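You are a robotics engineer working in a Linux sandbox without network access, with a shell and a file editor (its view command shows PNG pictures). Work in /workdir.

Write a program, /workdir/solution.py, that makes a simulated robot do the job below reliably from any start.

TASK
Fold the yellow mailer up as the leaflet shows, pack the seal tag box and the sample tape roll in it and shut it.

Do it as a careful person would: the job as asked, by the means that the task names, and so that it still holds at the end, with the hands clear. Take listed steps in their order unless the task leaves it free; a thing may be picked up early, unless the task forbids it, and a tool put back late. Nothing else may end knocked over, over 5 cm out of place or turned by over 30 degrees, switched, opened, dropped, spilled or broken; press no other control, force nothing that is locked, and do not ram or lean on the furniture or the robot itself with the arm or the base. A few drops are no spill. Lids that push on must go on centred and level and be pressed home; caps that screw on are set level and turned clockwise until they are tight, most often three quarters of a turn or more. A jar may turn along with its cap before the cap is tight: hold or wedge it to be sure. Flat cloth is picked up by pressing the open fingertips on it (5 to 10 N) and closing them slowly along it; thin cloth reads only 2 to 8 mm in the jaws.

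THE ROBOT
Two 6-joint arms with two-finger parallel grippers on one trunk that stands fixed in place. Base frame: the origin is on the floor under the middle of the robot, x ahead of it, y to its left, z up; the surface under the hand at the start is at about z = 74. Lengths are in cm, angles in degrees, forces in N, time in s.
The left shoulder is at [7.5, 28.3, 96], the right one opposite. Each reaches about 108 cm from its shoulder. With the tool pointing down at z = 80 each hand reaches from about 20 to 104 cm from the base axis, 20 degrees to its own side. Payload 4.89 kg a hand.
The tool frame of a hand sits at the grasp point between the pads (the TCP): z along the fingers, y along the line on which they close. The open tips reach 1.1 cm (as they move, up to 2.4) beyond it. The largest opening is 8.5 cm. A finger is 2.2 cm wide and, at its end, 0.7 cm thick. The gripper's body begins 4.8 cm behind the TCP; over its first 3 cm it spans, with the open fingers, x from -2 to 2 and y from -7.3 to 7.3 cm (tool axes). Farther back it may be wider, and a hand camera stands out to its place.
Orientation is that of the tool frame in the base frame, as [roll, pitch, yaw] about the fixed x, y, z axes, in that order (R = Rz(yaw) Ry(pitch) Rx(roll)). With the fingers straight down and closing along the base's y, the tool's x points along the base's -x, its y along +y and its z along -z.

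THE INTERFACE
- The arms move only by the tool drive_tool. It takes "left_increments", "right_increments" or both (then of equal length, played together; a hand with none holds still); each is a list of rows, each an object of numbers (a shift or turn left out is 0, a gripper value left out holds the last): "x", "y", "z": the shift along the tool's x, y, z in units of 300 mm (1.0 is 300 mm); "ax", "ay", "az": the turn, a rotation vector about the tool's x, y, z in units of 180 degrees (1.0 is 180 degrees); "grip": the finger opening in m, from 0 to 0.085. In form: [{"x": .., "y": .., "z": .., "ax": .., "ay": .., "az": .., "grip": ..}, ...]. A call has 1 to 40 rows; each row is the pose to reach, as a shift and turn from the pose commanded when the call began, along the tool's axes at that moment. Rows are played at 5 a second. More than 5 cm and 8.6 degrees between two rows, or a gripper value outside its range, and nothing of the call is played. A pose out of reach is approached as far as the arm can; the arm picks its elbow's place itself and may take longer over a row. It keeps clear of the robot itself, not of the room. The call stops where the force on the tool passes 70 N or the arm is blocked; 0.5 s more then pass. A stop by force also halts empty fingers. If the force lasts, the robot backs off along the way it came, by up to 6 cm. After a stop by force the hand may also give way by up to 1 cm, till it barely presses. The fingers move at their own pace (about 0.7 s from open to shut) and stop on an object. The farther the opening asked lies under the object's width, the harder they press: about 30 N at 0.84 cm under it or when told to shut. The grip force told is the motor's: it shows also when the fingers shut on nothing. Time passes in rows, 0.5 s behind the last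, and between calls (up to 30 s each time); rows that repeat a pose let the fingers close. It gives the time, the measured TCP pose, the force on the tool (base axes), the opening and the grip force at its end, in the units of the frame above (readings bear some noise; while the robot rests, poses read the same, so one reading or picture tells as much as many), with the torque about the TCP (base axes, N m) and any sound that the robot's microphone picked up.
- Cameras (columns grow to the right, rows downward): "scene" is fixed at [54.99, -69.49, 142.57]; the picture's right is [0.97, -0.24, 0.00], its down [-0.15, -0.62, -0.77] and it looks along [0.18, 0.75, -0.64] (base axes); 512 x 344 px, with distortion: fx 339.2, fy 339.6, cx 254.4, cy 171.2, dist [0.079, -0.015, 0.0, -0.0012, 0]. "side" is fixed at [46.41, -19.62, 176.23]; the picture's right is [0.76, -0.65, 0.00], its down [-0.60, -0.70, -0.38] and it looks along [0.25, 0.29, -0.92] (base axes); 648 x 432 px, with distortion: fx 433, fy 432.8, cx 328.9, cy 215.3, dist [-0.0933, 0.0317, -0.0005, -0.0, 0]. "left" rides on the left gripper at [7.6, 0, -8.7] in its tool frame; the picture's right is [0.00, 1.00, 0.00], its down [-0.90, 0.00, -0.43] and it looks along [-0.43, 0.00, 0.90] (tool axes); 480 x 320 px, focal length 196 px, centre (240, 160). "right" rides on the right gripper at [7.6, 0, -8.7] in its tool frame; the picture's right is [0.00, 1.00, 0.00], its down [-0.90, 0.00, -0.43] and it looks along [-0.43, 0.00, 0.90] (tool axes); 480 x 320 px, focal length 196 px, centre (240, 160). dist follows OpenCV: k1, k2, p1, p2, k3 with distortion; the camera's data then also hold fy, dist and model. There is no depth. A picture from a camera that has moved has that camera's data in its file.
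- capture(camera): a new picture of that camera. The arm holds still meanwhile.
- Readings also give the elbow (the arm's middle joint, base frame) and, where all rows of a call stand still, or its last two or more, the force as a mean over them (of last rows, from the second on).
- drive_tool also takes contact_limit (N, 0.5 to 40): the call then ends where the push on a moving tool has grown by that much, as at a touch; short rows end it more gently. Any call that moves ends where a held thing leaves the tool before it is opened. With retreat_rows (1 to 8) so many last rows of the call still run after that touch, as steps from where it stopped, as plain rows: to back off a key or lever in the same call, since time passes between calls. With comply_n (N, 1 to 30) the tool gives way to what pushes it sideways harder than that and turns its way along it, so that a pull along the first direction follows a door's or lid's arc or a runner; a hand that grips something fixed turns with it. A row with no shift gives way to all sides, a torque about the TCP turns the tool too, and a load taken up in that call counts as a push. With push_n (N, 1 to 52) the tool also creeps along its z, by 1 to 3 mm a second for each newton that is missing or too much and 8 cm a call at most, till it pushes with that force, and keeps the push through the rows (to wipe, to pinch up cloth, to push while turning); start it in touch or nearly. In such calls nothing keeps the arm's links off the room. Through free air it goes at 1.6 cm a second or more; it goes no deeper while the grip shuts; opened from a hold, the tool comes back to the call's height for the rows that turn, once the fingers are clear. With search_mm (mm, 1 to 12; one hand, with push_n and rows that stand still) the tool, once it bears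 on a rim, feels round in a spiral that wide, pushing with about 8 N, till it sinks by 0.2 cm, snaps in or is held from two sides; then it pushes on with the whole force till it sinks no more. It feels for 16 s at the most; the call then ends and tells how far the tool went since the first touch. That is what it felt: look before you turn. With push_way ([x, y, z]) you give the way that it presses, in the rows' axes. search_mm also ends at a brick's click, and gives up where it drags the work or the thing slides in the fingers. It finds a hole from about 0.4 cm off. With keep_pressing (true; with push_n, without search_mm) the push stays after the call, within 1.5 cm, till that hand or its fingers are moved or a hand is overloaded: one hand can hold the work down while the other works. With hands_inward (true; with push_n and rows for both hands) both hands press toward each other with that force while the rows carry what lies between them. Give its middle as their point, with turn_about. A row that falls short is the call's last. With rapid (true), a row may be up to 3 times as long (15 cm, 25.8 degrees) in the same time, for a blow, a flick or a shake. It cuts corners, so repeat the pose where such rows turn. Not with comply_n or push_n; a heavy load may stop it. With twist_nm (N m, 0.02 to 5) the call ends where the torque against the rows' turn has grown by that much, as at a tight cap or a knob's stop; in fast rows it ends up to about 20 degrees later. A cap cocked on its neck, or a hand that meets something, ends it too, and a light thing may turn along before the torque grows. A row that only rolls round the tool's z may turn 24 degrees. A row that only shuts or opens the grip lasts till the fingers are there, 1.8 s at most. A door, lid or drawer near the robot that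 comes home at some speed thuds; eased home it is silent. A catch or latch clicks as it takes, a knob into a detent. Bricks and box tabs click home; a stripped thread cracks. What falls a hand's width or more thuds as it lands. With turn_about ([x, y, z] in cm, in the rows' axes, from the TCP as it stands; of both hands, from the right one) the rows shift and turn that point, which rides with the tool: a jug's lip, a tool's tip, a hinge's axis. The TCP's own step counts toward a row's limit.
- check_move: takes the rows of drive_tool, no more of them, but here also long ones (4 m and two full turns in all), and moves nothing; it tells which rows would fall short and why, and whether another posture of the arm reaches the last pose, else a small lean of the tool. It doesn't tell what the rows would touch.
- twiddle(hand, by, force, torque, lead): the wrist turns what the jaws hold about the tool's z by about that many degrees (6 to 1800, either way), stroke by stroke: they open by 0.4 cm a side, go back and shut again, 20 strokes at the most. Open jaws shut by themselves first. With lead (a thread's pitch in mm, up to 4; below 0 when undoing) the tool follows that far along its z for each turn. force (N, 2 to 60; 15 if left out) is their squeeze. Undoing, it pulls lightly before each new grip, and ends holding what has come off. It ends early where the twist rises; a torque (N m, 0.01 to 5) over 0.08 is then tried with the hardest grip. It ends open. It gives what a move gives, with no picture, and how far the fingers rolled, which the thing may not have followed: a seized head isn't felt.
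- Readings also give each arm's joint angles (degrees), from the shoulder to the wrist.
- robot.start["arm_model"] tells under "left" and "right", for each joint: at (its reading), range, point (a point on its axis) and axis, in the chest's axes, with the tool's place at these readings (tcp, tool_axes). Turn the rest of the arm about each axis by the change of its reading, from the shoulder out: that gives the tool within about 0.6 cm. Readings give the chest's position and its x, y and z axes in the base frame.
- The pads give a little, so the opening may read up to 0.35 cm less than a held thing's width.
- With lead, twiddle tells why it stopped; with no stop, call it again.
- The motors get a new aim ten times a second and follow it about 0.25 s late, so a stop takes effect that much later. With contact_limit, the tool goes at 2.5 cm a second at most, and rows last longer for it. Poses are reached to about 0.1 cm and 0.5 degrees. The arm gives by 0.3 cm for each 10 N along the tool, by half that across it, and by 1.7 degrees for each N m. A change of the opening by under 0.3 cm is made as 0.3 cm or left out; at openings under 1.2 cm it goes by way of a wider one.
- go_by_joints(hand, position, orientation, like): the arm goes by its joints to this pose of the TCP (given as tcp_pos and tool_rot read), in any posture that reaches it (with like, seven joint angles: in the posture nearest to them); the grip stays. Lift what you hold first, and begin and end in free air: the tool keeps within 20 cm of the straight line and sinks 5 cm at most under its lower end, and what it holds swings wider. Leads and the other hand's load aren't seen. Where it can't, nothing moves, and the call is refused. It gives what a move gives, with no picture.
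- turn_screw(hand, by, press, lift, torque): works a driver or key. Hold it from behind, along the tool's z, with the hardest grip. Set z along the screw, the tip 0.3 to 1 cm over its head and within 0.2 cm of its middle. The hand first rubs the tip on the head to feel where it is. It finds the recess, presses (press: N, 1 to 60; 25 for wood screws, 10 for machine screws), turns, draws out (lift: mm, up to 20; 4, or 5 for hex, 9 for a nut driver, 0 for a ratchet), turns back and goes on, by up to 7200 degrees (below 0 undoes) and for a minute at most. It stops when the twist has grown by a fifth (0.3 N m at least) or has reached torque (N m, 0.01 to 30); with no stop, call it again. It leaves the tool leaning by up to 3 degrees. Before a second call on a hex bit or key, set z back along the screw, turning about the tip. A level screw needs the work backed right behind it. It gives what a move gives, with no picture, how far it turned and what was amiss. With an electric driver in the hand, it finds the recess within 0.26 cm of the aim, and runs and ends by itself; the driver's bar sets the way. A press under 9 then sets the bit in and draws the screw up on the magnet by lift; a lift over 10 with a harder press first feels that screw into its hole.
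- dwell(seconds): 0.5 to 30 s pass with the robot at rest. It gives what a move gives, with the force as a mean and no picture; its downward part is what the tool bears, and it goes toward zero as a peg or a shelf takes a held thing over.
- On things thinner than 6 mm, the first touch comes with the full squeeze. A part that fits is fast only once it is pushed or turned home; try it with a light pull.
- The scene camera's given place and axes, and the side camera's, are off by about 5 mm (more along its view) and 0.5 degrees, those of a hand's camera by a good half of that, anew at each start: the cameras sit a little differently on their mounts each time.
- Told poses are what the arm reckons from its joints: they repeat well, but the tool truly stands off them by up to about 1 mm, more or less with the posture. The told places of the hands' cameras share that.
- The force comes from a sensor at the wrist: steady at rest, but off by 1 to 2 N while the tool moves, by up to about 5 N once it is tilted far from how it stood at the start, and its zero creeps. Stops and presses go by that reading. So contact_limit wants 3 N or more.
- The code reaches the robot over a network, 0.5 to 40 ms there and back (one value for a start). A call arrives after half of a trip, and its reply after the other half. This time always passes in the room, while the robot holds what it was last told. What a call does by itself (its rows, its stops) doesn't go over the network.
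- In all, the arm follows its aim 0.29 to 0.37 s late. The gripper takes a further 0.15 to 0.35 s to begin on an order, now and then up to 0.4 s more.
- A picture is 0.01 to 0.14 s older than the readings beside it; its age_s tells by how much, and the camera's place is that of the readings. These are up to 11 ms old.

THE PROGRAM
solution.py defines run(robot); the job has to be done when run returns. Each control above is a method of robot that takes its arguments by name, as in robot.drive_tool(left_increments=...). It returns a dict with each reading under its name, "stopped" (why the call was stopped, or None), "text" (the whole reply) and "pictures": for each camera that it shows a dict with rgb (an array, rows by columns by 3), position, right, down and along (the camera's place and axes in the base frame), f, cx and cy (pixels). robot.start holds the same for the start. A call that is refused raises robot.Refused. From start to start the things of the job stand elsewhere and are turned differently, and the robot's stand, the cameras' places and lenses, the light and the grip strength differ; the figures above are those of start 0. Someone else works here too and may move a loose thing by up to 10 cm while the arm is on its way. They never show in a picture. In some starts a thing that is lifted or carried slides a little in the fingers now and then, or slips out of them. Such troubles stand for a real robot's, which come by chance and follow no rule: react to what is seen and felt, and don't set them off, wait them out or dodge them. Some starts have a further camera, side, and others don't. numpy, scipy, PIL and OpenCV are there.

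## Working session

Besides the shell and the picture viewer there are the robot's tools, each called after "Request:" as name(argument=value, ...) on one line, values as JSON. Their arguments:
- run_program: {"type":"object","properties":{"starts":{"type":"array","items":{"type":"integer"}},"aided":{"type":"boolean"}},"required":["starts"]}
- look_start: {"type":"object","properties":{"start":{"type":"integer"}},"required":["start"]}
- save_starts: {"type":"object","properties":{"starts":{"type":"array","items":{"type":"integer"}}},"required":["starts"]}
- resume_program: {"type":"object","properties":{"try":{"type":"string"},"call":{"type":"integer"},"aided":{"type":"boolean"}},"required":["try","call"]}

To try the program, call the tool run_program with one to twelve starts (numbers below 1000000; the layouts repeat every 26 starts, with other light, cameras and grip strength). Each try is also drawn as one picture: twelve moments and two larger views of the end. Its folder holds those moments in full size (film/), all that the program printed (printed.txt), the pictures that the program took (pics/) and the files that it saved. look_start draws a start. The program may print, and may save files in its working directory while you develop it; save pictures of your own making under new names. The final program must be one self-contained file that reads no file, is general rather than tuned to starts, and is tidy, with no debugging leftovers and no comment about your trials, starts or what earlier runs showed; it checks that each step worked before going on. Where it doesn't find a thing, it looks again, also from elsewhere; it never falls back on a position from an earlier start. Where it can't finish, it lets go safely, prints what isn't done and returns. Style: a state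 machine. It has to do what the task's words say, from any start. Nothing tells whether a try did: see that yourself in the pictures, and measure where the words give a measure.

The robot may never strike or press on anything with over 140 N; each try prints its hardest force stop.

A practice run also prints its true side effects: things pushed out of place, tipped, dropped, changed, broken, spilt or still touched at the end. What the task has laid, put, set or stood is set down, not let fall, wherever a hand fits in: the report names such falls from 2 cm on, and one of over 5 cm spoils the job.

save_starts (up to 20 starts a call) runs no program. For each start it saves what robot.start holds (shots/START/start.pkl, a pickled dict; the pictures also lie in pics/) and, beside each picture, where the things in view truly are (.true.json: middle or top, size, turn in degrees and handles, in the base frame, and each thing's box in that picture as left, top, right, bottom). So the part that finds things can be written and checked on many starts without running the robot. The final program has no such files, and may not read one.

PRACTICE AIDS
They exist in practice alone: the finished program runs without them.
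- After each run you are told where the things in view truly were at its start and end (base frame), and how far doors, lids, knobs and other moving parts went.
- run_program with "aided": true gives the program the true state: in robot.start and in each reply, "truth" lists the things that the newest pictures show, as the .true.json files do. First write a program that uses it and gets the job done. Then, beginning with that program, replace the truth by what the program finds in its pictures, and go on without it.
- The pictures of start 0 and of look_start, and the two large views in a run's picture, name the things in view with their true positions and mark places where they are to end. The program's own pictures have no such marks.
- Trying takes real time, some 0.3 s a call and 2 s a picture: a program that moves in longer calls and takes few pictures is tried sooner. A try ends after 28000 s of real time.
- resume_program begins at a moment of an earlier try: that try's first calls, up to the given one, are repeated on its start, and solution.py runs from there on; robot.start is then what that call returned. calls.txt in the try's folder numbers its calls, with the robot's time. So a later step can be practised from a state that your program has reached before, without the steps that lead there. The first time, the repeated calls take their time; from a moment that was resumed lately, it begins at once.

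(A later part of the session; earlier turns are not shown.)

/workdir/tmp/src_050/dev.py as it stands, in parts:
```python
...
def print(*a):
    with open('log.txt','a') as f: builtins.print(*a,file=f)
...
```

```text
truly, parts that move: yellow mailer left inner wall turns from 90 (shut) to 0 (open) degrees: -0 at the start, -0 to 109.7 on the way, 88 at the end; yellow mailer left wall top turns from 90 (shut) to 0 (open) degrees: -0 at the start, -0.2 to 98.2 on the way, 91.3 at the end; yellow mailer left back ear turns from 90 (shut) to 0 (open) degrees: 0 at the start, -58.1 to 146.7 on the way, 89.5 at the end; yellow mailer left outer wall turns from 90 (shut) to 0 (open) degrees: -0 at the start, -0 to 90.4 on the way, 89.5 at the end; yellow mailer left lid wing turns from 90 (shut) to 0 (open) degrees: 0 at the start, 0 to 160.4 on the way, 89 at the end; yellow mailer left front ear turns from 90 (shut) to 0 (open) degrees: -0 at the start, -0 to 155.7 on the way, 89.4 at the end; yellow mailer back wall turns from 90 (shut) to 0 (open) degrees: -0 at the start, -0 to 156.6 on the way, 91.2 at the end; yellow mailer lid turns from 90 (shut) to 0 (open) degrees: -0 at the start, -8.5 to 91.5 on the way, 91.5 at the end
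The mailer is folded, packed and shut.

start 130: the program ran to its end; ended at 652 s after 255 calls; force stops 0; side effects: none; picture: runs/050_start130/film.png
truly, at the start (base frame, cm): yellow mailer middle [67.0, 7.3, 74.1], turned -107.0 degrees; seal tag box middle [75.3, 41.8, 74.8], turned -149.0 degrees; yellow mailer inside top [67.4, 7.2, 74.3], turned -107.0 degrees; sample tape roll middle [71.8, -32.8, 74.9], turned -80.0 degrees; yellow mailer left front ear middle [62.5, 20.4, 74.1], turned to -0.0 degrees (shut 90.0, open 0.0); yellow mailer front wall middle [59.2, 9.7, 74.1], turned to 0.0 degrees (shut 90.0, open 0.0); yellow mailer left outer wall middle [70.6, 19.2, 74.1], turned to -0.0 degrees (shut 90.0, open 0.0); yellow mailer left wall top middle [71.5, 22.5, 74.1], turned to -0.0 degrees (shut 90.0, open 0.0); yellow mailer left inner wall middle [72.5, 25.6, 74.1], turned to -0.0 degrees (shut 90.0, open 0.0); yellow mailer right inner wall middle [61.6, -11.0, 74.1], turned to -0.0 degrees (shut 90.0, open 0.0); yellow mailer right wall top middle [62.5, -7.8, 74.1], turned to -0.0 degrees (shut 90.0, open 0.0); yellow mailer right outer wall middle [63.5, -4.6, 74.1], turned to -0.0 degrees (shut 90.0, open 0.0); yellow mailer left back ear middle [78.0, 15.8, 74.1], turned to 0.0 degrees (shut 90.0, open 0.0); yellow mailer right back ear middle [71.6, -5.7, 74.1], turned to 0.0 degrees (shut 90.0, open 0.0); yellow mailer right front ear middle [56.1, -1.2, 74.1], turned to -0.0 degrees (shut 90.0, open 0.0); yellow mailer back wall middle [74.9, 5.0, 74.1], turned to -0.0 degrees (shut 90.0, open 0.0)
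truly, at the end (base frame, cm): yellow mailer middle [61.4, 0.6, 74.1], turned -90.0 degrees; seal tag box middle [61.8, 5.6, 75.1], turned 176.0 degrees; yellow mailer inside top [61.8, 0.6, 74.3], turned -90.0 degrees; sample tape roll middle [61.8, -1.6, 75.2], turned -80.0 degrees; yellow mailer left wall top middle [61.4, 9.6, 80.2], turned to 90.8 degrees (shut 90.0, open 0.0); yellow mailer right wall top middle [61.5, -8.5, 80.3], turned to 83.5 degrees (shut 90.0, open 0.0); yellow mailer left back ear middle [64.2, 9.6, 77.0], turned to 89.5 degrees (shut 90.0, open 0.0); yellow mailer left outer wall middle [61.4, 9.9, 77.2], turned to 89.5 degrees (shut 90.0, open 0.0); yellow mailer right outer wall middle [61.5, -8.8, 77.2], turned to 89.6 degrees (shut 90.0, open 0.0); yellow mailer right back ear middle [64.3, -8.4, 77.0], turned to 89.5 degrees (shut 90.0, open 0.0); yellow mailer left lid wing middle [61.5, 8.8, 77.8], turned to 90.0 degrees (shut 90.0, open 0.0); yellow mailer right lid wing middle [61.6, -7.7, 77.8], turned to 89.7 degrees (shut 90.0, open 0.0); yellow mailer left inner wall middle [61.4, 9.2, 77.3], turned to 88.5 degrees (shut 90.0, open 0.0); yellow mailer right inner wall middle [61.5, -8.1, 77.4], turned to 95.7 degrees (shut 90.0, open 0.0); yellow mailer left front ear middle [58.4, 9.6, 77.1], turned to 89.4 degrees (shut 90.0, open 0.0); yellow mailer right front ear middle [58.5, -8.5, 77.1], turned to 89.4 degrees (shut 90.0, open 0.0)
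truly, parts that move: yellow mailer left front ear turns from 90 (shut) to 0 (open) degrees: -0 at the start, -0 to 157.2 on the way, 89.4 at the end; yellow mailer front wall turns from 90 (shut) to 0 (open) degrees: 0 at the start, 0 to 100.9 on the way, 89.2 at the end; yellow mailer left outer wall turns from 90 (shut) to 0 (open) degrees: -0 at the start, -0 to 90.4 on the way, 89.5 at the end; yellow mailer left wall top turns from 90 (shut) to 0 (open) degrees: -0 at the start, -0.2 to 98.2 on the way, 90.8 at the end; yellow mailer left inner wall turns from 90 (shut) to 0 (open) degrees: -0 at the start, -0 to 109.9 on the way, 88.5 at the end; yellow mailer right inner wall turns from 90 (shut) to 0 (open) degrees: -0 at the start, -0 to 110.9 on the way, 95.7 at the end; yellow mailer right wall top turns from 90 (shut) to 0 (open) degrees: -0 at the start, -0 to 86 on the way, 83.5 at the end; yellow mailer right outer wall turns from 90 (shut) to 0 (open) degrees: -0 at the start, -0 to 90.4 on the way, 89.6 at the end
The mailer is folded, packed and shut.
```

```bash
cd /workdir; cat runs/050_start132/calls.txt | tr '\n' ';'; ls runs/050_start132/pics | grep png | tr '\n' ' '; python3 - <<'P'
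from PIL import Image
import glob
fs=[f for f in sorted(glob.glob('runs/050_start132/pics/*.png')) if '000_' not in f][:4]
W=Image.new('RGB',(1440,960))
for i,f in enumerate(fs): W.paste(Image.open(f).convert('RGB').resize((720,480),Image.LANCZOS),((i%2)*720,(i//2)*480))
W.save('tmp/a.png'); print(fs)
P
awk '/def patches/{f=1} /^def agreement/{f=0} f' src/c_vision.py
```

```text
1 2.5 s drive_tool;2 2.5 s capture;3 2.5 s capture;4 6.7 s drive_tool;5 6.7 s capture;6 9.2 s drive_tool;7 9.2 s capture;8 9.2 s capture;9 13.6 s drive_tool;10 13.7 s capture;11 16.1 s drive_tool;12 16.2 s capture;13 16.2 s capture;14 20.4 s drive_tool;15 20.4 s capture;16 22.9 s drive_tool;17 22.9 s capture;18 23.0 s capture;19 27.4 s drive_tool;20 27.4 s capture;21 29.9 s drive_tool;22 29.9 s capture;23 30.0 s capture;24 34.2 s drive_tool;25 34.2 s capture;26 36.7 s drive_tool;27 36.7 s capture;28 36.8 s capture;29 41.0 s drive_tool;30 41.0 s capture;31 43.5 s drive_tool;32 43.5 s capture;33 43.6 s capture;34 46.8 s drive_tool;35 48.2 s drive_tool;000_left.png 000_right.png 000_scene.png 000_side.png 002_left.png 003_right.png 006_left.png 008_left.png 009_right.png 012_left.png 014_left.png 015_right.png 018_left.png 020_left.png 021_right.png 024_left.png 026_left.png 027_right.png 030_left.png 032_left.png 033_right.png 036_left.png 038_left.png 039_right.png ['runs/050_start132/pics/002_left.png', 'runs/050_start132/pics/003_right.png', 'runs/050_start132/pics/006_left.png', 'runs/050_start132/pics/008_left.png']
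    def patches(self, colour, height):
        """Each patch of this colour: its area in square cm and its middle, were it at this height."""
        mask = self.colour[colour] & self.known
        count, labels, _, middles = cv2.connectedComponentsWithStats(grown(mask, 2).astype(np.uint8))
        for k in range(1, count):
            a, b, c = self.ground(middles[k] + np.array([[0, 0], [1, 0], [0, 1]]), height)
            yield (mask & (labels == k)).sum() * np.linalg.norm(np.cross(b - a, c - a)), a


def rim_gaps(view, colour, polygons, reach):
    """Places on the outline of these polygons, and how far outward of each the colour ends."""
    first = np.concatenate(polygons)
    ends = np.cumsum([len(polygon) for polygon in polygons])
    following = np.concatenate([np.roll(np.arange(end - len(p), end), -1) for end, p in zip(ends, polygons)])
    sides = first[following] - first
    lengths = np.linalg.norm(sides, axis=1) + 1e-9
    counts = np.clip(np.round(lengths / 4), 1, 60).astype(int)
    index = np.repeat(np.arange(len(first)), counts)
    share = np.concatenate([(np.arange(count) + 0.5) / count for count in counts])[:, None]
    points = first[index] + share * sides[index]
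    normals = (sides[:, ::-1] * (1, -1) / lengths[:, None])[index]
    mask = filled(polygons, view.size)
    around = sample(mask, points[:, None] + vec(-4, -2, 2, 4)[:, None] * normals[:, None])
    outward = around[:, :2].mean(1) - around[:, 2:].mean(1)
    normals *= np.sign(outward)[:, None]
    offsets = np.arange(-reach - 2.5, reach + 2.6, 0.5)
    line = points[:, None] + offsets[:, None] * normals[:, None]
    level, known = sample(view.contrast[colour], line), sample(view.known, line) > 0.99
    inner, here, after, outer = level[:, :-10], level[:, 5:-5], level[:, 6:-4], level[:, 10:]
    middle = (inner + outer) / 2
    drops = (inner > 0) & (outer < 0) & (here >= middle) & (np.c_[here[:, 1:] < middle[:, 1:], after[:, -1] < 0])
    drops &= known[:, :-10] & known[:, 10:]
    row, best = np.arange(len(points)), np.where(drops, np.abs(offsets[5:-5]), np.inf).argmin(1)
    part = np.clip((here - middle)[row, best] / np.maximum((here - after)[row, best], 1e-3), 0, 1)
    good = drops[row, best] & (np.abs(outward) > 0.85)
    return index[good], following[index][good], share[good], normals[good], (offsets[5:-5][best] + part / 2)[good]


def align(views, colour, outline, start, slack, reaches):
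    """Varies the values till outline(values, view) lies on the colour's rim in all views."""
    start, slack = np.array(start, float), np.array(slack, float)
    values = start.copy()
    for reach in reaches:
        slopes, gaps = [], []
        for view in views:
            polygons = outline(values, view)
            first, second, share, normals, gap = rim_gaps(view, colour, polygons, reach)
            moves = np.array([np.concatenate(outline(values + nudge, view)) - np.concatenate(polygons)
                              for nudge in np.diag(slack / 1000)]) * 1000
            slopes.append(((moves[:, first] * (1 - share) + moves[:, second] * share) * normals).sum(2).T)
            gaps.append(gap)
        slopes, gaps = np.concatenate(slopes), np.concatenate(gaps)
        change = np.zeros(len(values))
        for _ in range(5):
            weighted = slopes.T / (1 + (4 * (gaps - slopes @ change) / reach) ** 2) / reach
            change = np.linalg.solve(weighted @ slopes + np.eye(len(values)),
                                     weighted @ gaps + (start - values) / slack)
        values += change * slack
    return values
```

View /workdir/tmp/a.png

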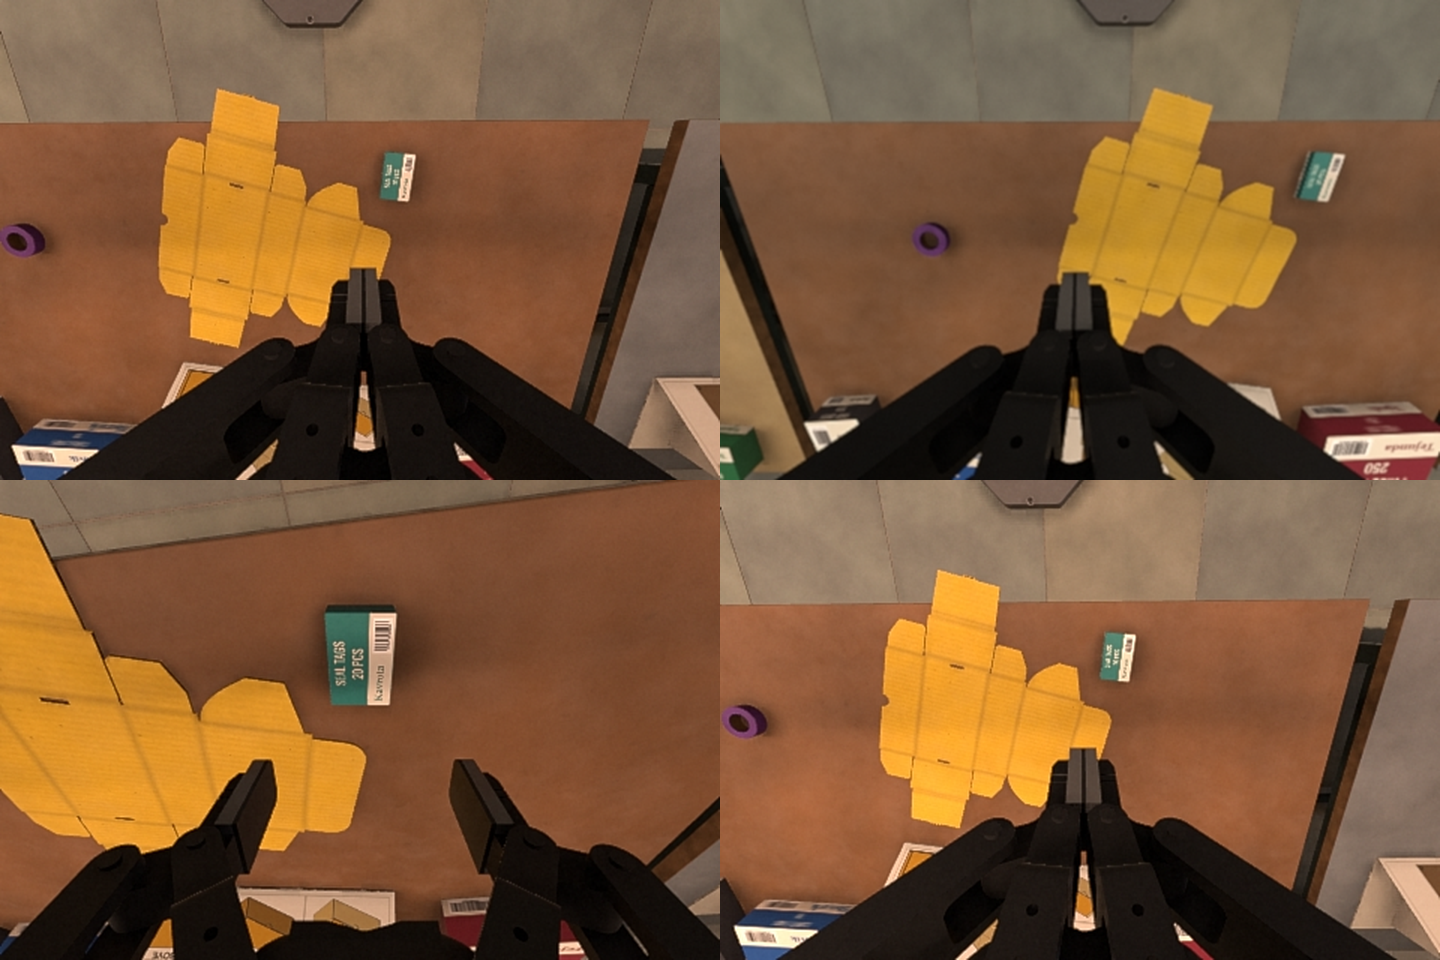

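```bash
cd /workdir && cat final.sh build.sh && wc -l src/*.py solution.py && cat src/c_vision.py
```

```text
#!/bin/bash
cd /workdir; python3 - <<'P'
import glob,re
DEV=('self.dbg(','self.show(','self.cmp','self.record(','self.score =','job = Dev','job.enter')
parts=['\n'.join(l for l in open(f).read().rstrip('\n').split('\n') if not l.strip().startswith(DEV)) for f in sorted(glob.glob('src/[a-z]_*.py'))]
s='\n\n\n'.join(parts)+'\n'
s=s.replace("""        views = [View(hand, self.arms.picture(hand), self.mount[hand], self.arms.aim) for hand in poses]
        return views
""","""        return [View(hand, self.arms.picture(hand), self.mount[hand], self.arms.aim) for hand in poses]
""")
open('solution.py','w').write(s)
P
python3 -m py_compile solution.py; wc solution.py; date
#!/bin/bash
cd /workdir; for f in src/[a-z]_*.py src/dev.py exp.py; do cat $f; echo; echo; done > solution.py; python3 -m py_compile solution.py; date
   237 src/a_base.py
    78 src/b_model.py
   304 src/c_vision.py
   514 src/d_job.py
    77 src/dev.py
   383 src/e_states.py
  1471 solution.py
  3064 total
# ---------------------------------------------------------------------------------------- seeing

def hand_parts(opening, own):
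    """Boxes, in the tool's axes, that enclose a hand; its own camera sees only the fingers."""
    half, tip = opening / 2, tip_reach(opening)
    parts = []
    for side in (-1, 1):
        parts += [((-1.2, 1.2), (side * (half - 0.1), side * (half + 1.0)), (tip - 4, tip + 0.1)),
                  ((-1.4, 1.4), (side * (half - 0.6), side * (half + 3.4)), (tip - 7, tip - 3.3)),
                  ((-2, 2), (0, side * 7.5), (-9, -4.5))]
    if not own:
        parts += [((-6.5, 10), (-4.6, 4.6), (-12, -7.8))]
        parts += [((-5, 5), (-5, 5), (z - 8, z)) for z in (-8, -16, -24)]
    return [np.array(list(product(*part))) for part in parts]


def filled(polygons, shape):
    mask = np.zeros(shape, np.uint8)
    for polygon in polygons:
        cv2.fillPoly(mask, [np.round(np.clip(polygon, -3000, 3000) * 8).astype(np.int32)], 1, shift=3)
    return mask > 0


def sample(image, pixels):
    pixels = pixels.astype(np.float32)
    return cv2.remap(image.astype(np.float32), pixels[..., 0], pixels[..., 1], cv2.INTER_LINEAR)


def grown(mask, pixels):
    return cv2.dilate(mask.astype(np.uint8), np.ones((2 * pixels + 1,) * 2, np.uint8)) > 0


def solid(mask):
    """The mask with its cracks and holes filled."""
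    outlines = cv2.findContours(grown(mask, 2).astype(np.uint8), cv2.RETR_EXTERNAL, cv2.CHAIN_APPROX_SIMPLE)[0]
    return ~grown(cv2.drawContours(np.zeros(mask.shape, np.uint8), outlines, -1, 1, cv2.FILLED) == 0, 2)


class View:
    """A picture of a hand's camera, split into the colours that matter."""

    def __init__(self, hand, picture, mount, hands):
        self.hand, self.mount = hand, mount
        self.position = np.array(picture['position'], float)
        self.axes = np.array([picture[key] for key in ('right', 'down', 'along')], float)
        self.focal, self.centre = picture['f'], vec(picture['cx'], picture['cy']) - 0.5
        red, green, blue = cv2.split(cv2.GaussianBlur(np.asarray(picture['rgb'], np.float32), (0, 0), 0.7) + 2)
        self.size = red.shape
        self.known = ~grown(self.hidden_by(hands), 2)
        self.contrast = {'yellow': green - 2 * blue, 'not yellow': 2 * blue - green,
                         'cool': blue - 0.75 * red, 'brown': red - 1.2 * green}
        cool = (self.contrast['cool'] > 0) & (blue > 25)
        self.colour = {'yellow': (self.contrast['yellow'] > 0) & (red < 1.7 * green) & (red > green), 'cool': cool,
                       'not yellow': (self.contrast['not yellow'] > 0) & (blue > 15),
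                       'teal': cool & (green > 1.2 * red) & (green < 1.35 * blue) & (blue < 1.25 * green),
                       'purple': cool & (blue > 1.35 * green) & (red > 1.2 * green),
                       'brown': (self.contrast['brown'] > 0) & (green < 1.8 * blue) & (green > 1.1 * blue)}
        self.lacks = {'yellow': self.known & ~solid(self.colour['yellow']), 'cool': self.known & ~cool,
                      'not yellow': self.known & ~self.colour['not yellow']}

    def hidden_by(self, hands):
        """The pixels that the hands may cover."""
        hulls = []
        for hand, (position, axes, opening) in hands.items():
            for part in hand_parts(opening, hand == self.hand):
                corners = position + part @ axes.T
                if ((corners - self.position) @ self.axes[2]).min() > 1.5:
                    hulls.append(cv2.convexHull(self.project(corners).astype(np.float32))[:, 0])
        return filled(hulls, self.size)

    def camera(self, mount=None):
        """The camera's place and axes, given how it sits off its mount: three shifts, three turns."""
        mount = self.mount if mount is None else mount
        return self.position + mount[:3] @ self.axes, cv2.Rodrigues(np.radians(mount[3:]))[0] @ self.axes

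    def project(self, points, mount=None):
        position, axes = self.camera(mount)
        local = (points - position) @ axes.T
        return self.centre + self.focal * local[..., :2] / np.maximum(local[..., 2:], 1.0)

    def rays(self, pixels):
        slopes = (np.asarray(pixels, float) - self.centre) / self.focal
        return np.concatenate([slopes, np.ones_like(slopes[..., :1])], axis=-1) @ self.camera()[1]

    def ground(self, pixels, height=0.0):
        """Where these pixels' rays meet a level plane this far above the table."""
        position, rays = self.camera()[0], self.rays(pixels)
        return position + rays * (TABLE_Z + height - position[2]) / np.minimum(rays[..., 2:], -0.05)

    def patches(self, colour, height):
        """Each patch of this colour: its area in square cm and its middle, were it at this height."""
        mask = self.colour[colour] & self.known
        count, labels, _, middles = cv2.connectedComponentsWithStats(grown(mask, 2).astype(np.uint8))
        for k in range(1, count):
            a, b, c = self.ground(middles[k] + np.array([[0, 0], [1, 0], [0, 1]]), height)
            yield (mask & (labels == k)).sum() * np.linalg.norm(np.cross(b - a, c - a)), a


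def rim_gaps(view, colour, polygons, reach):
    """Places on the outline of these polygons, and how far outward of each the colour ends."""
    first = np.concatenate(polygons)
    ends = np.cumsum([len(polygon) for polygon in polygons])
    following = np.concatenate([np.roll(np.arange(end - len(p), end), -1) for end, p in zip(ends, polygons)])
    sides = first[following] - first
    lengths = np.linalg.norm(sides, axis=1) + 1e-9
    counts = np.clip(np.round(lengths / 4), 1, 60).astype(int)
    index = np.repeat(np.arange(len(first)), counts)
    share = np.concatenate([(np.arange(count) + 0.5) / count for count in counts])[:, None]
    points = first[index] + share * sides[index]
    normals = (sides[:, ::-1] * (1, -1) / lengths[:, None])[index]
    mask = filled(polygons, view.size)
    around = sample(mask, points[:, None] + vec(-4, -2, 2, 4)[:, None] * normals[:, None])
    outward = around[:, :2].mean(1) - around[:, 2:].mean(1)
    normals *= np.sign(outward)[:, None]
    offsets = np.arange(-reach - 2.5, reach + 2.6, 0.5)
    line = points[:, None] + offsets[:, None] * normals[:, None]
    level, known = sample(view.contrast[colour], line), sample(view.known, line) > 0.99
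    inner, here, after, outer = level[:, :-10], level[:, 5:-5], level[:, 6:-4], level[:, 10:]
    middle = (inner + outer) / 2
    drops = (inner > 0) & (outer < 0) & (here >= middle) & (np.c_[here[:, 1:] < middle[:, 1:], after[:, -1] < 0])
    drops &= known[:, :-10] & known[:, 10:]
    row, best = np.arange(len(points)), np.where(drops, np.abs(offsets[5:-5]), np.inf).argmin(1)
    part = np.clip((here - middle)[row, best] / np.maximum((here - after)[row, best], 1e-3), 0, 1)
    good = drops[row, best] & (np.abs(outward) > 0.85)
    return index[good], following[index][good], share[good], normals[good], (offsets[5:-5][best] + part / 2)[good]


def align(views, colour, outline, start, slack, reaches):
    """Varies the values till outline(values, view) lies on the colour's rim in all views."""
    start, slack = np.array(start, float), np.array(slack, float)
    values = start.copy()
    for reach in reaches:
        slopes, gaps = [], []
        for view in views:
            polygons = outline(values, view)
            first, second, share, normals, gap = rim_gaps(view, colour, polygons, reach)
            moves = np.array([np.concatenate(outline(values + nudge, view)) - np.concatenate(polygons)
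                              for nudge in np.diag(slack / 1000)]) * 1000
            slopes.append(((moves[:, first] * (1 - share) + moves[:, second] * share) * normals).sum(2).T)
            gaps.append(gap)
        slopes, gaps = np.concatenate(slopes), np.concatenate(gaps)
        change = np.zeros(len(values))
        for _ in range(5):
            weighted = slopes.T / (1 + (4 * (gaps - slopes @ change) / reach) ** 2) / reach
            change = np.linalg.solve(weighted @ slopes + np.eye(len(values)),
                                     weighted @ gaps + (start - values) / slack)
        values += change * slack
    return values


def agreement(views, colour, outline, values):
    """The share of the thing's outline and of the colour around it that coincide, where they can be seen."""
    both = either = 0
    for view in views:
        drawn = filled(outline(values, view), view.size)
        seen = view.colour[colour] & view.known & grown(drawn, max(3, int(np.sqrt(drawn.sum()) / 4)))
        both += (seen & drawn).sum()
        either += (seen | (drawn & view.lacks[colour])).sum()
    return both / max(either, 50)


def mailer_faces(frame, folds, eye):
    """The corners of each panel's face that is turned to the eye."""
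    faces = []
    for name, (_, _, _, corners) in PANELS.items():
        axes, shift = placement(name, folds)
        corners = frame.world(np.array(corners) @ axes[:, :2].T + HINGE_Z * axes[:, 2] + shift)
        normal = frame.axes @ axes[:, 2]
        faces.append(corners + HINGE_Z * np.tanh(10 * normal @ unit(eye - corners[0])) * normal)
    return faces


def mailer_outline(folds, free=()):
    """The mailer's outline as a function of x, y, yaw and the angles of the free creases."""
    def outline(values, view, mount=None):
        bent = {**folds, **dict(zip(free, values[3:]))}
        return [view.project(face, mount) for face in mailer_faces(Frame(*values[:3]), bent, view.position)]
    return outline


def fit_mailer(views, guess, folds, free=(), reaches=(12, 8, 5, 3, 3)):
    """Refines a guess of the mailer's place. Gives its frame, its folds and the agreement."""
    outline = mailer_outline(folds, free)
    start = [guess.x, guess.y, guess.yaw, *(folds.get(name, 0) for name in free)]
    values = align(views, 'yellow', outline, start, [5, 5, 20] + [6] * len(free), reaches)
    return Frame(*values[:3]), {**folds, **dict(zip(free, values[3:]))}, agreement(views, 'yellow', outline, values)


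def read_mailer(views, guess, folds, free, doubts):
    """As fit_mailer, but the free creases are first tried at angles near those expected, and each doubt,
    a group of creases that bend alike, at all angles."""
    frame, folds = fit_mailer(views, guess, folds)[0], dict(folds)
    trials = [([name], folds.get(name, 0.0) + np.arange(-15, 16, 3)) for name in free if [name] not in doubts]
    for names, angles in trials + [(names, np.arange(-45, 106, 5)) for names in doubts]:
        expected = folds.get(names[0], 0.0)
        if names[0] not in free:
            angles = angles[abs(angles - expected) > 12]

        def merit(angle):
            outline = mailer_outline({**folds, **dict.fromkeys(names, angle)})
            return agreement(views, 'yellow', outline, (frame.x, frame.y, frame.yaw)) - abs(angle - expected) / 15000
        folds.update(dict.fromkeys(names, max([expected, *angles], key=merit)))
    return fit_mailer(views, frame, folds, free)


def search_mailer(views, folds, free=()):
    """Finds the mailer wherever it lies and however it is turned."""
    outline = mailer_outline(folds)

    def middle(masks):
        pixels = [np.argwhere(mask[::3, ::3] & view.known[::3, ::3])[:, ::-1] * 3 for view, mask in zip(views, masks)]
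        points = np.concatenate([view.ground(some) for view, some in zip(views, pixels)])
        return points[:, :2].mean(0) if len(points) > 20 else None
    target = middle([grown(~grown(~view.colour['yellow'], 6), 9) & view.colour['yellow'] for view in views])
    if target is None:
        return None, folds, 0.0
    tries = []
    for yaw in range(-180, 180, 15):
        values = vec(*target, yaw)
        for _ in range(3):
            drawn = middle([filled(outline(values, view), view.size) for view in views])
            values[:2] += 0 if drawn is None else target - drawn
        tries.append((agreement(views, 'yellow', outline, values), Frame(*values)))
    tries.sort(key=lambda entry: -entry[0])
    fits = [fit_mailer(views, frame, folds, free, (20, 20, 12, 8, 5, 3, 3)) for _, frame in tries[:5]]
    return max(fits, key=lambda fit: fit[2])


def calibrate(views, frame):
    """Finds how the cameras sit on their mounts from several views of the flat blank."""
    flat = mailer_outline({})
    own = {hand: slice(3 + 6 * k, 9 + 6 * k) for k, hand in enumerate(HANDS)}
    values = align(views, 'yellow', lambda values, view: flat(values, view, values[own[view.hand]]),
                   [frame.x, frame.y, frame.yaw] + [0] * 12, [5, 5, 20] + [0.3] * 12, (8, 5, 3, 2, 2))
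    return Frame(*values[:3]), {hand: values[own[hand]] for hand in HANDS}


def table_edge(views):
    """The table's front edge as a frame on it, square to it; None where too little of it shows."""
    xs, ys = np.arange(40, 80, 0.1), np.arange(-40.0, 40.0)
    grid = np.stack([*np.meshgrid(xs, ys), np.full((len(ys), len(xs)), TABLE_Z)], axis=-1)
    found = []
    for view in views:
        pixels = view.project(grid)
        brown, level = sample(view.colour['brown'] & view.known, pixels), sample(view.contrast['brown'], pixels)
        floor = sample(view.known & ~view.colour['yellow'], pixels) * (level < 0)
        for y, table, beyond, rise in zip(ys, brown, floor, level):
            k = np.convolve(table > 0.5, np.ones(15), 'valid').argmax()
            if k > 20 and table[k:k + 15].mean() > 0.8 and beyond[k - 20:k - 5].mean() > 0.95:
                found.append((y, xs[k - 8] + 0.1 * (rise[k - 8:k + 8] < rise[[k - 8, k + 8]].mean()).sum() - 0.05))
    if len(found) < 25:
        return None
    y, x = np.array(found).T
    slope, middle = 0.0, np.median(x)
    for width in (2, 1, 0.5, 0.3):
        slope, middle = np.polyfit(y, x, 1, w=1 / (1 + ((x - middle - slope * y) / width) ** 2))
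    return Frame(middle, 0, SQUARE - np.degrees(np.arctan(slope)))


class Item:
    """A thing to pack: an upright prism, solid or hollow, that is known by its colour."""

    def __init__(self, name, hand, colour, footprint, height, bore=0.0):
        self.name, self.hand, self.colour, self.height, self.bore = name, hand, colour, height, bore
        self.footprint = np.c_[footprint, np.zeros(len(footprint))]
        self.width = np.ptp(self.footprint[:, 0])
        self.radius = np.linalg.norm(self.footprint, axis=1).max()
        self.round = bore > 0
        self.frame = None

    def outline(self, values, view):
        """The polygons that it shows in this view at x, y and yaw."""
        frame = Frame(*values)
        low, high, inner = (view.project(frame.world(self.footprint * scale + rise * UP))
                            for scale, rise in ((1, 0), (1, self.height), (self.bore / self.width, self.height)))
        if not self.round:
            return [high] + [np.array([low[k - 1], low[k], high[k], high[k - 1]]) for k in range(len(low))]
        near = frame.local(view.position)
        return [np.array([rim[k - 1], rim[k], high[k], high[k - 1]]) for k in range(len(low)) for rim in (inner, low)
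                if rim is inner or (self.footprint[k] + self.footprint[k - 1]) @ near > 0]

    def sightings(self, views):
        """Where patches of its colour and about its size show."""
        return [(view, place) for view in views for area, place in view.patches(self.colour, self.height)
                if 4 < area < 90 and place[0] < FAR_LIMIT]

    def find(self, views, tint='cool'):
        """The frame in which it lies flat, or None. The tint is what sets it off from its ground."""
        fits = [(0.0, None)]
        for view, place in self.sightings(views):
            for yaw in [SQUARE] if self.round else range(-180, 0, 30):
                values = align([view], tint, self.outline, [*place[:2], yaw], [3, 3, 0.01 if self.round else 40],
                               (10, 8, 6, 4, 3, 2))
                fits.append((agreement([view], tint, self.outline, values),
                             Frame(*values[:2], values[2] % 180 - 180)))
        score, frame = max(fits, key=lambda fit: fit[0])
        self.score = score
        return frame if score > 0.65 else None


def things_to_pack():
    ring = [(2.8 * cos(angle), 2.8 * sin(angle)) for angle in range(0, 360, 30)]
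    return [Item('seal tag box', 'left', 'teal', mirrored([(2.3, -3.6), (2.3, 3.6)]), 1.7),
            Item('sample tape roll', 'right', 'purple', ring, 1.8, bore=3.3)]
```

```bash
cd /workdir && cat src/a_base.py src/b_model.py
```

```text
"""Folds the yellow mailer, packs the seal tag box and the sample tape roll in it and shuts it.

The blank is slid to the table's edge, where a finger gets under its panels. One hand then holds it while the
other folds, in the leaflet's order: walls, ears, end flaps, wings, tuck and lid. Card springs back, so every
crease is overfolded. After each step the hands' cameras fit a hinged model of the mailer to its outline, and
the state machine (class Job) goes on, or back, by what they measure.

Lengths are in cm, angles in degrees and forces in N. In the mailer's frame u runs toward its right end,
v from the front wall toward the lid and z up from the table. An `end` is -1 for left and 1 for right.
"""
import re
from collections import Counter
from itertools import product

import cv2
import numpy as np
from scipy.spatial.transform import Rotation

HANDS = ('left', 'right')
ENDS = (-1, 1)
HAND = dict(zip(ENDS, HANDS))
TABLE_Z = 74.0
CARD = 0.3
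UP = np.array([0.0, 0.0, 1.0])


class Trouble(Exception):
    """A step did not work and cannot be put right."""


class Setback(Exception):
    """A step was cut short: the hands back off, and the work goes on from what they then see."""


def vec(*values):
    return np.array(values, float)


def unit(v):
    v = np.asarray(v, float)
    return v / np.linalg.norm(v)


def sin(degrees):
    return np.sin(np.radians(degrees))


def cos(degrees):
    return np.cos(np.radians(degrees))


def wrap(degrees):
    return (degrees + 180) % 360 - 180


def turn(axis, degrees):
    """The matrix of a turn about this axis."""
    return cv2.Rodrigues(np.radians(degrees) * unit(axis))[0]


def steps(first, last, size):
    """Even steps from first to last, none longer than size."""
    return np.linspace(first, last, int(np.ceil(abs(last - first) / size)) + 1)


def interpolate(x, *rows):
    """The values at x in rows of (x, values...)."""
    rows = np.array(rows, float)
    return [np.interp(x, rows[:, 0], column) for column in rows.T[1:]]


def attitude(spin=0.0, side=0.0, back=0.0):
    """Tool axes in the mailer's frame: fingers down and camera to the front, spun about the
    vertical, then leant so that the wrist lies toward +u (side) and toward +v (back)."""
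    down = np.array([[0.0, -1.0, 0.0], [-1.0, 0.0, 0.0], [0.0, 0.0, -1.0]])
    return turn((1, 0, 0), -back) @ turn((0, 1, 0), side) @ turn(UP, spin) @ down


def tip_reach(opening):
    """How far the fingertips stand beyond the TCP at this opening."""
    return np.sqrt(32.5 - (opening / 2 - 0.47) ** 2) - 3.27


def tip_extent(axes, direction, opening=0.0):
    """How far the corners of the fingertips stand out from their middle in this direction."""
    along = np.abs(axes.T @ direction)
    return 1.05 * along[0] + (opening / 2 + 0.62) * along[1]


def to_numbers(pose):
    """A pose as place, lean, spin and opening: between two of these the wrist never winds up."""
    position, axes, opening = pose
    hinge = np.cross(-UP, axes[:, 2])
    lean = hinge * np.arctan2(np.linalg.norm(hinge), -axes[2, 2]) / max(np.linalg.norm(hinge), 1e-9)
    upright = Rotation.from_rotvec(-lean).as_matrix() @ axes
    return np.r_[position, np.degrees(lean), np.degrees(np.arctan2(-upright[1, 0], -upright[0, 0])), opening]


def to_pose(numbers):
    lean = Rotation.from_rotvec(np.radians(numbers[3:6])).as_matrix()
    return numbers[:3], lean @ turn(UP, numbers[6]) @ np.diag([-1.0, 1.0, -1.0]), numbers[7]


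def without_lean(axes):
    """These tool axes stood upright, with their spin kept."""
    numbers = to_numbers((np.zeros(3), axes, 0))
    numbers[3:6] = 0
    return to_pose(numbers)[1]


class Frame:
    """A place and heading on the table."""

    def __init__(self, x, y, yaw):
        self.x, self.y, self.yaw = float(x), float(y), float(yaw)
        self.origin = vec(x, y, TABLE_Z)
        self.axes = turn(UP, yaw)

    def world(self, point):
        return self.origin + np.asarray(point, float) @ self.axes.T

    def local(self, point):
        return (np.asarray(point, float) - self.origin) @ self.axes

    def tip(self, point, axes, opening=0.0):
        """The hand's pose that puts the middle between its fingertips at this point."""
        axes = self.axes @ axes
        return self.world(point) - axes[:, 2] * tip_reach(opening), axes, opening

    def against(self, point, normal, axes, opening=0.0):
        """The hand's pose whose fingertips just touch the plane through this point."""
        normal = unit(normal)
        return self.tip(np.asarray(point, float) + normal * tip_extent(axes, normal, opening), axes, opening)

    def under(self, edge, normal, axes, overlap):
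        """The shut hand's pose that bears a panel's edge, or its face once the fingers point at it."""
        wrist = -axes[:, 2]
        return self.against(edge - overlap * wrist + max(0, overlap * wrist @ normal) * normal, normal, axes)


class Arms:
    """Drives both hands through absolute poses: (position, axes, opening)."""

    def __init__(self, robot):
        self.robot = robot
        self.reply = robot.start
        self.clicks = 0
        self.aim = {hand: self.measured(hand) + (self.opening(hand),) for hand in HANDS}

    def measured(self, hand):
        axes = Rotation.from_euler('xyz', self.reply[hand + '_tool_rot'], degrees=True).as_matrix()
        return np.array(self.reply[hand + '_tcp_pos'], float), axes

    def opening(self, hand):
        return float(np.clip(self.reply[hand + '_opening'], 0, 8.5))

    def force(self, hand):
        return np.array(self.reply[hand + '_ft_force'], float)

    def shifted(self, hand, shift=(0, 0, 0), opening=None):
        """The hand's commanded pose, shifted or with another opening."""
        position, axes, width = self.aim[hand]
        return position + shift, axes, width if opening is None else opening

    def rows(self, hand, poses):
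        """These poses as rows for drive_tool."""
        start, start_axes, _ = self.aim[hand]
        rows = []
        for position, axes, opening in poses:
            shift = start_axes.T @ (position - start) / 30
            spin = Rotation.from_matrix(start_axes.T @ axes).as_rotvec() / np.pi
            values = [*shift, *spin, np.clip(opening, 0, 8.5) / 100]
            rows.append(dict(zip(('x', 'y', 'z', 'ax', 'ay', 'az', 'grip'), map(float, values))))
        return rows

    def plan(self, paths, step, swing):
        """Cuts the hands' paths into rows that are played together."""
        rows = {hand: [] for hand in paths}
        at = {hand: to_numbers(self.aim[hand]) for hand in paths}
        for k in range(max(map(len, paths.values()))):
            goal = {hand: to_numbers(path[min(k, len(path) - 1)]) for hand, path in paths.items()}
            gaps = [goal[hand] - at[hand] for hand in paths]
            count = int(np.ceil(max(max(np.linalg.norm(gap[:3]) / step,
                                        (np.linalg.norm(gap[3:6]) + abs(gap[6])) / swing, 0.5) for gap in gaps)))
            for hand, gap in zip(paths, gaps):
                rows[hand] += [to_pose(at[hand] + gap * t) for t in np.arange(1, count + 1) / count]
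            at = goal
        return rows

    def drive(self, plan, **options):
        self.reply = self.robot.drive_tool(
            **{hand + '_increments': self.rows(hand, poses) for hand, poses in plan.items()}, **options)
        self.clicks += 'click' in self.reply['text']

    def move(self, paths, step=4.0, swing=8.0, hold=0, limit=None, carrying=False):
        """Runs each hand through its pose or list of poses. Tells whether it came to the end, and not to
        a touch (with a limit) or to the loss of its load (when carrying)."""
        paths = {hand: path if isinstance(path, list) else [path] for hand, path in paths.items()}
        plan = {hand: rows + rows[-1:] * hold for hand, rows in self.plan(paths, step, swing).items()}
        while any(plan.values()):
            part = {hand: rows[:40] for hand, rows in plan.items()}
            self.drive(part, **({'contact_limit': limit} if limit else {}))
            stop = self.reply['stopped']
            for hand, rows in part.items():
                self.aim[hand] = rows[-1]
                astray = np.linalg.norm(self.measured(hand)[0] - rows[-1][0])
                if astray > 3:
                    stop = stop or f'the {hand} hand fell short of its pose'
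                if self.reply['stopped'] or (astray > 0.6 and np.linalg.norm(self.force(hand)) < 7):
                    self.dbg(hand, astray)
                    self.settle(hand)
            if not stop:
                plan = {hand: rows[40:] for hand, rows in plan.items()}
            elif 'left the tool' in stop and not carrying:
                row = int(re.search(r'\d+', stop).group())
                return self.move({hand: rows[row:] or rows[-1:] for hand, rows in plan.items()}, step, swing, 0, limit)
            elif 'left the tool' in stop or (limit and 'changed by' in stop):
                return False
            else:
                raise Setback(stop)
        return True

    def bear_down(self, hand, newtons):
        """Presses straight down with this force, and keeps it up till the hand is next moved."""
        way = [float(part) for part in self.aim[hand][1].T @ -UP]
        self.drive({hand: [self.aim[hand]] * 5}, push_n=newtons, push_way=way, keep_pressing=True)
        self.settle(hand)

    def settle(self, hand):
        """Takes the measured pose for the commanded one, as the robot does where a hand is stopped."""
        self.aim[hand] = self.measured(hand) + self.aim[hand][2:]

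    def wait(self, seconds):
        self.reply = self.robot.dwell(seconds=seconds)

    def picture(self, camera):
        return self.robot.capture(camera=camera)['pictures'][camera]
# ---------------------------------------------------------------------------------------- the mailer

FRONT, BACK, LID, TUCK = -5.16, 5.16, 11.26, 21.23                  # v of the creases across the blank
EAR, OUTER, TOP, INNER, WING = 8.98, 9.32, 15.43, 16.11, 8.19       # u of the creases along it
HINGE_Z = CARD / 2
SQUARE = -90.0                          # the heading with the front wall toward the robot
PIVOT, SWEEP = vec(0, 3.6, 0), 23.7     # middle and radius of the least circle round the blank
FAR_LIMIT = 96.0                        # x of the far side of the work area


def mirrored(half):
    return half + [(-u, v) for u, v in reversed(half)]


def blank_panels():
    """Each panel of the flat blank: parent, outward direction, distance of its crease, outline."""
    panels = {
        'base': (None, None, None, mirrored([(OUTER, FRONT), (OUTER, BACK)])),
        'front': ('base', (0, -1), BACK,
                  mirrored([(0.5, -10.4), (1, -11.33), (EAR, -11.33), (EAR, FRONT)])),
        'back': ('base', (0, 1), BACK, mirrored([(EAR, BACK), (EAR, LID)])),
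        'lid': ('back', (0, 1), LID, mirrored([(WING, LID), (WING, TUCK)])),
        'tuck': ('lid', (0, 1), TUCK, mirrored([(7.76, TUCK), (7.76, 24.6), (7.1, 26.1), (5.5, 26.75)]))}
    for end, name in HAND.items():
        def placed(points, side=1):
            return [(end * u, side * v) for u, v in points]

        def strip(*half):
            return placed(list(half) + [(u, -v) for u, v in reversed(half)])
        ear = [(EAR, 5.45), (13.7, 5.45), (13.7, 9.55), (11.2, 11.05), (EAR, 11.15)]
        wing = [(WING, 11.5), (9.3, 11.7), (10.9, 12.7), (12.3, 14.2), (13.4, 15.8), (13.4, 18.6), (WING, 20.7)]
        panels.update({
            name + ' front ear': ('front', (end, 0), EAR, placed(ear, -1)),
            name + ' back ear': ('back', (end, 0), EAR, placed(ear)),
            name + ' wing': ('lid', (end, 0), WING, placed(wing)),
            name + ' outer': ('base', (end, 0), OUTER, strip((OUTER, 5.33), (TOP, 5.33))),
            name + ' top': (name + ' outer', (end, 0), TOP, strip((TOP, 4.98), (INNER, 4.98))),
            name + ' inner': (name + ' top', (end, 0), INNER, strip((INNER, 4.98), (22.08, 4.62)))})
    return panels


PANELS = blank_panels()


def ears_of(end):
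    return [f'{HAND[end]} {wall} ear' for wall in ('back', 'front')]


def flap_of(end):
    return [f'{HAND[end]} {part}' for part in ('outer', 'top', 'inner')]


def placement(name, folds):
    """The turn and shift that take a panel from the flat blank to where these folds put it."""
    parent, outward, distance, _ = PANELS[name]
    if parent is None:
        return np.eye(3), np.zeros(3)
    outward = vec(*outward, 0)
    hinge = outward * distance + HINGE_Z * UP
    bend = turn(np.cross(outward, UP), folds.get(name, 0.0))
    axes, shift = placement(parent, folds)
    return axes @ bend, axes @ (hinge - bend @ hinge) + shift


def on_panel(name, u, v, folds):
    """A point of the blank on a panel's outer face, and that face's normal, in the mailer's frame."""
    axes, shift = placement(name, folds)
    return axes @ vec(u, v, 0) + shift, -axes[:, 2]


def on_lid(lid, reach):
    """The point on the middle line of the lid, bent so far, at this distance from its crease."""
    return on_panel('lid', 0, LID + reach, {'back': 89, 'lid': lid})[0]


def on_tuck(lid, tuck, reach):
    """The like on the tuck."""
    return on_panel('tuck', 0, TUCK + reach, {'back': 89, 'lid': lid, 'tuck': tuck})[0]
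```

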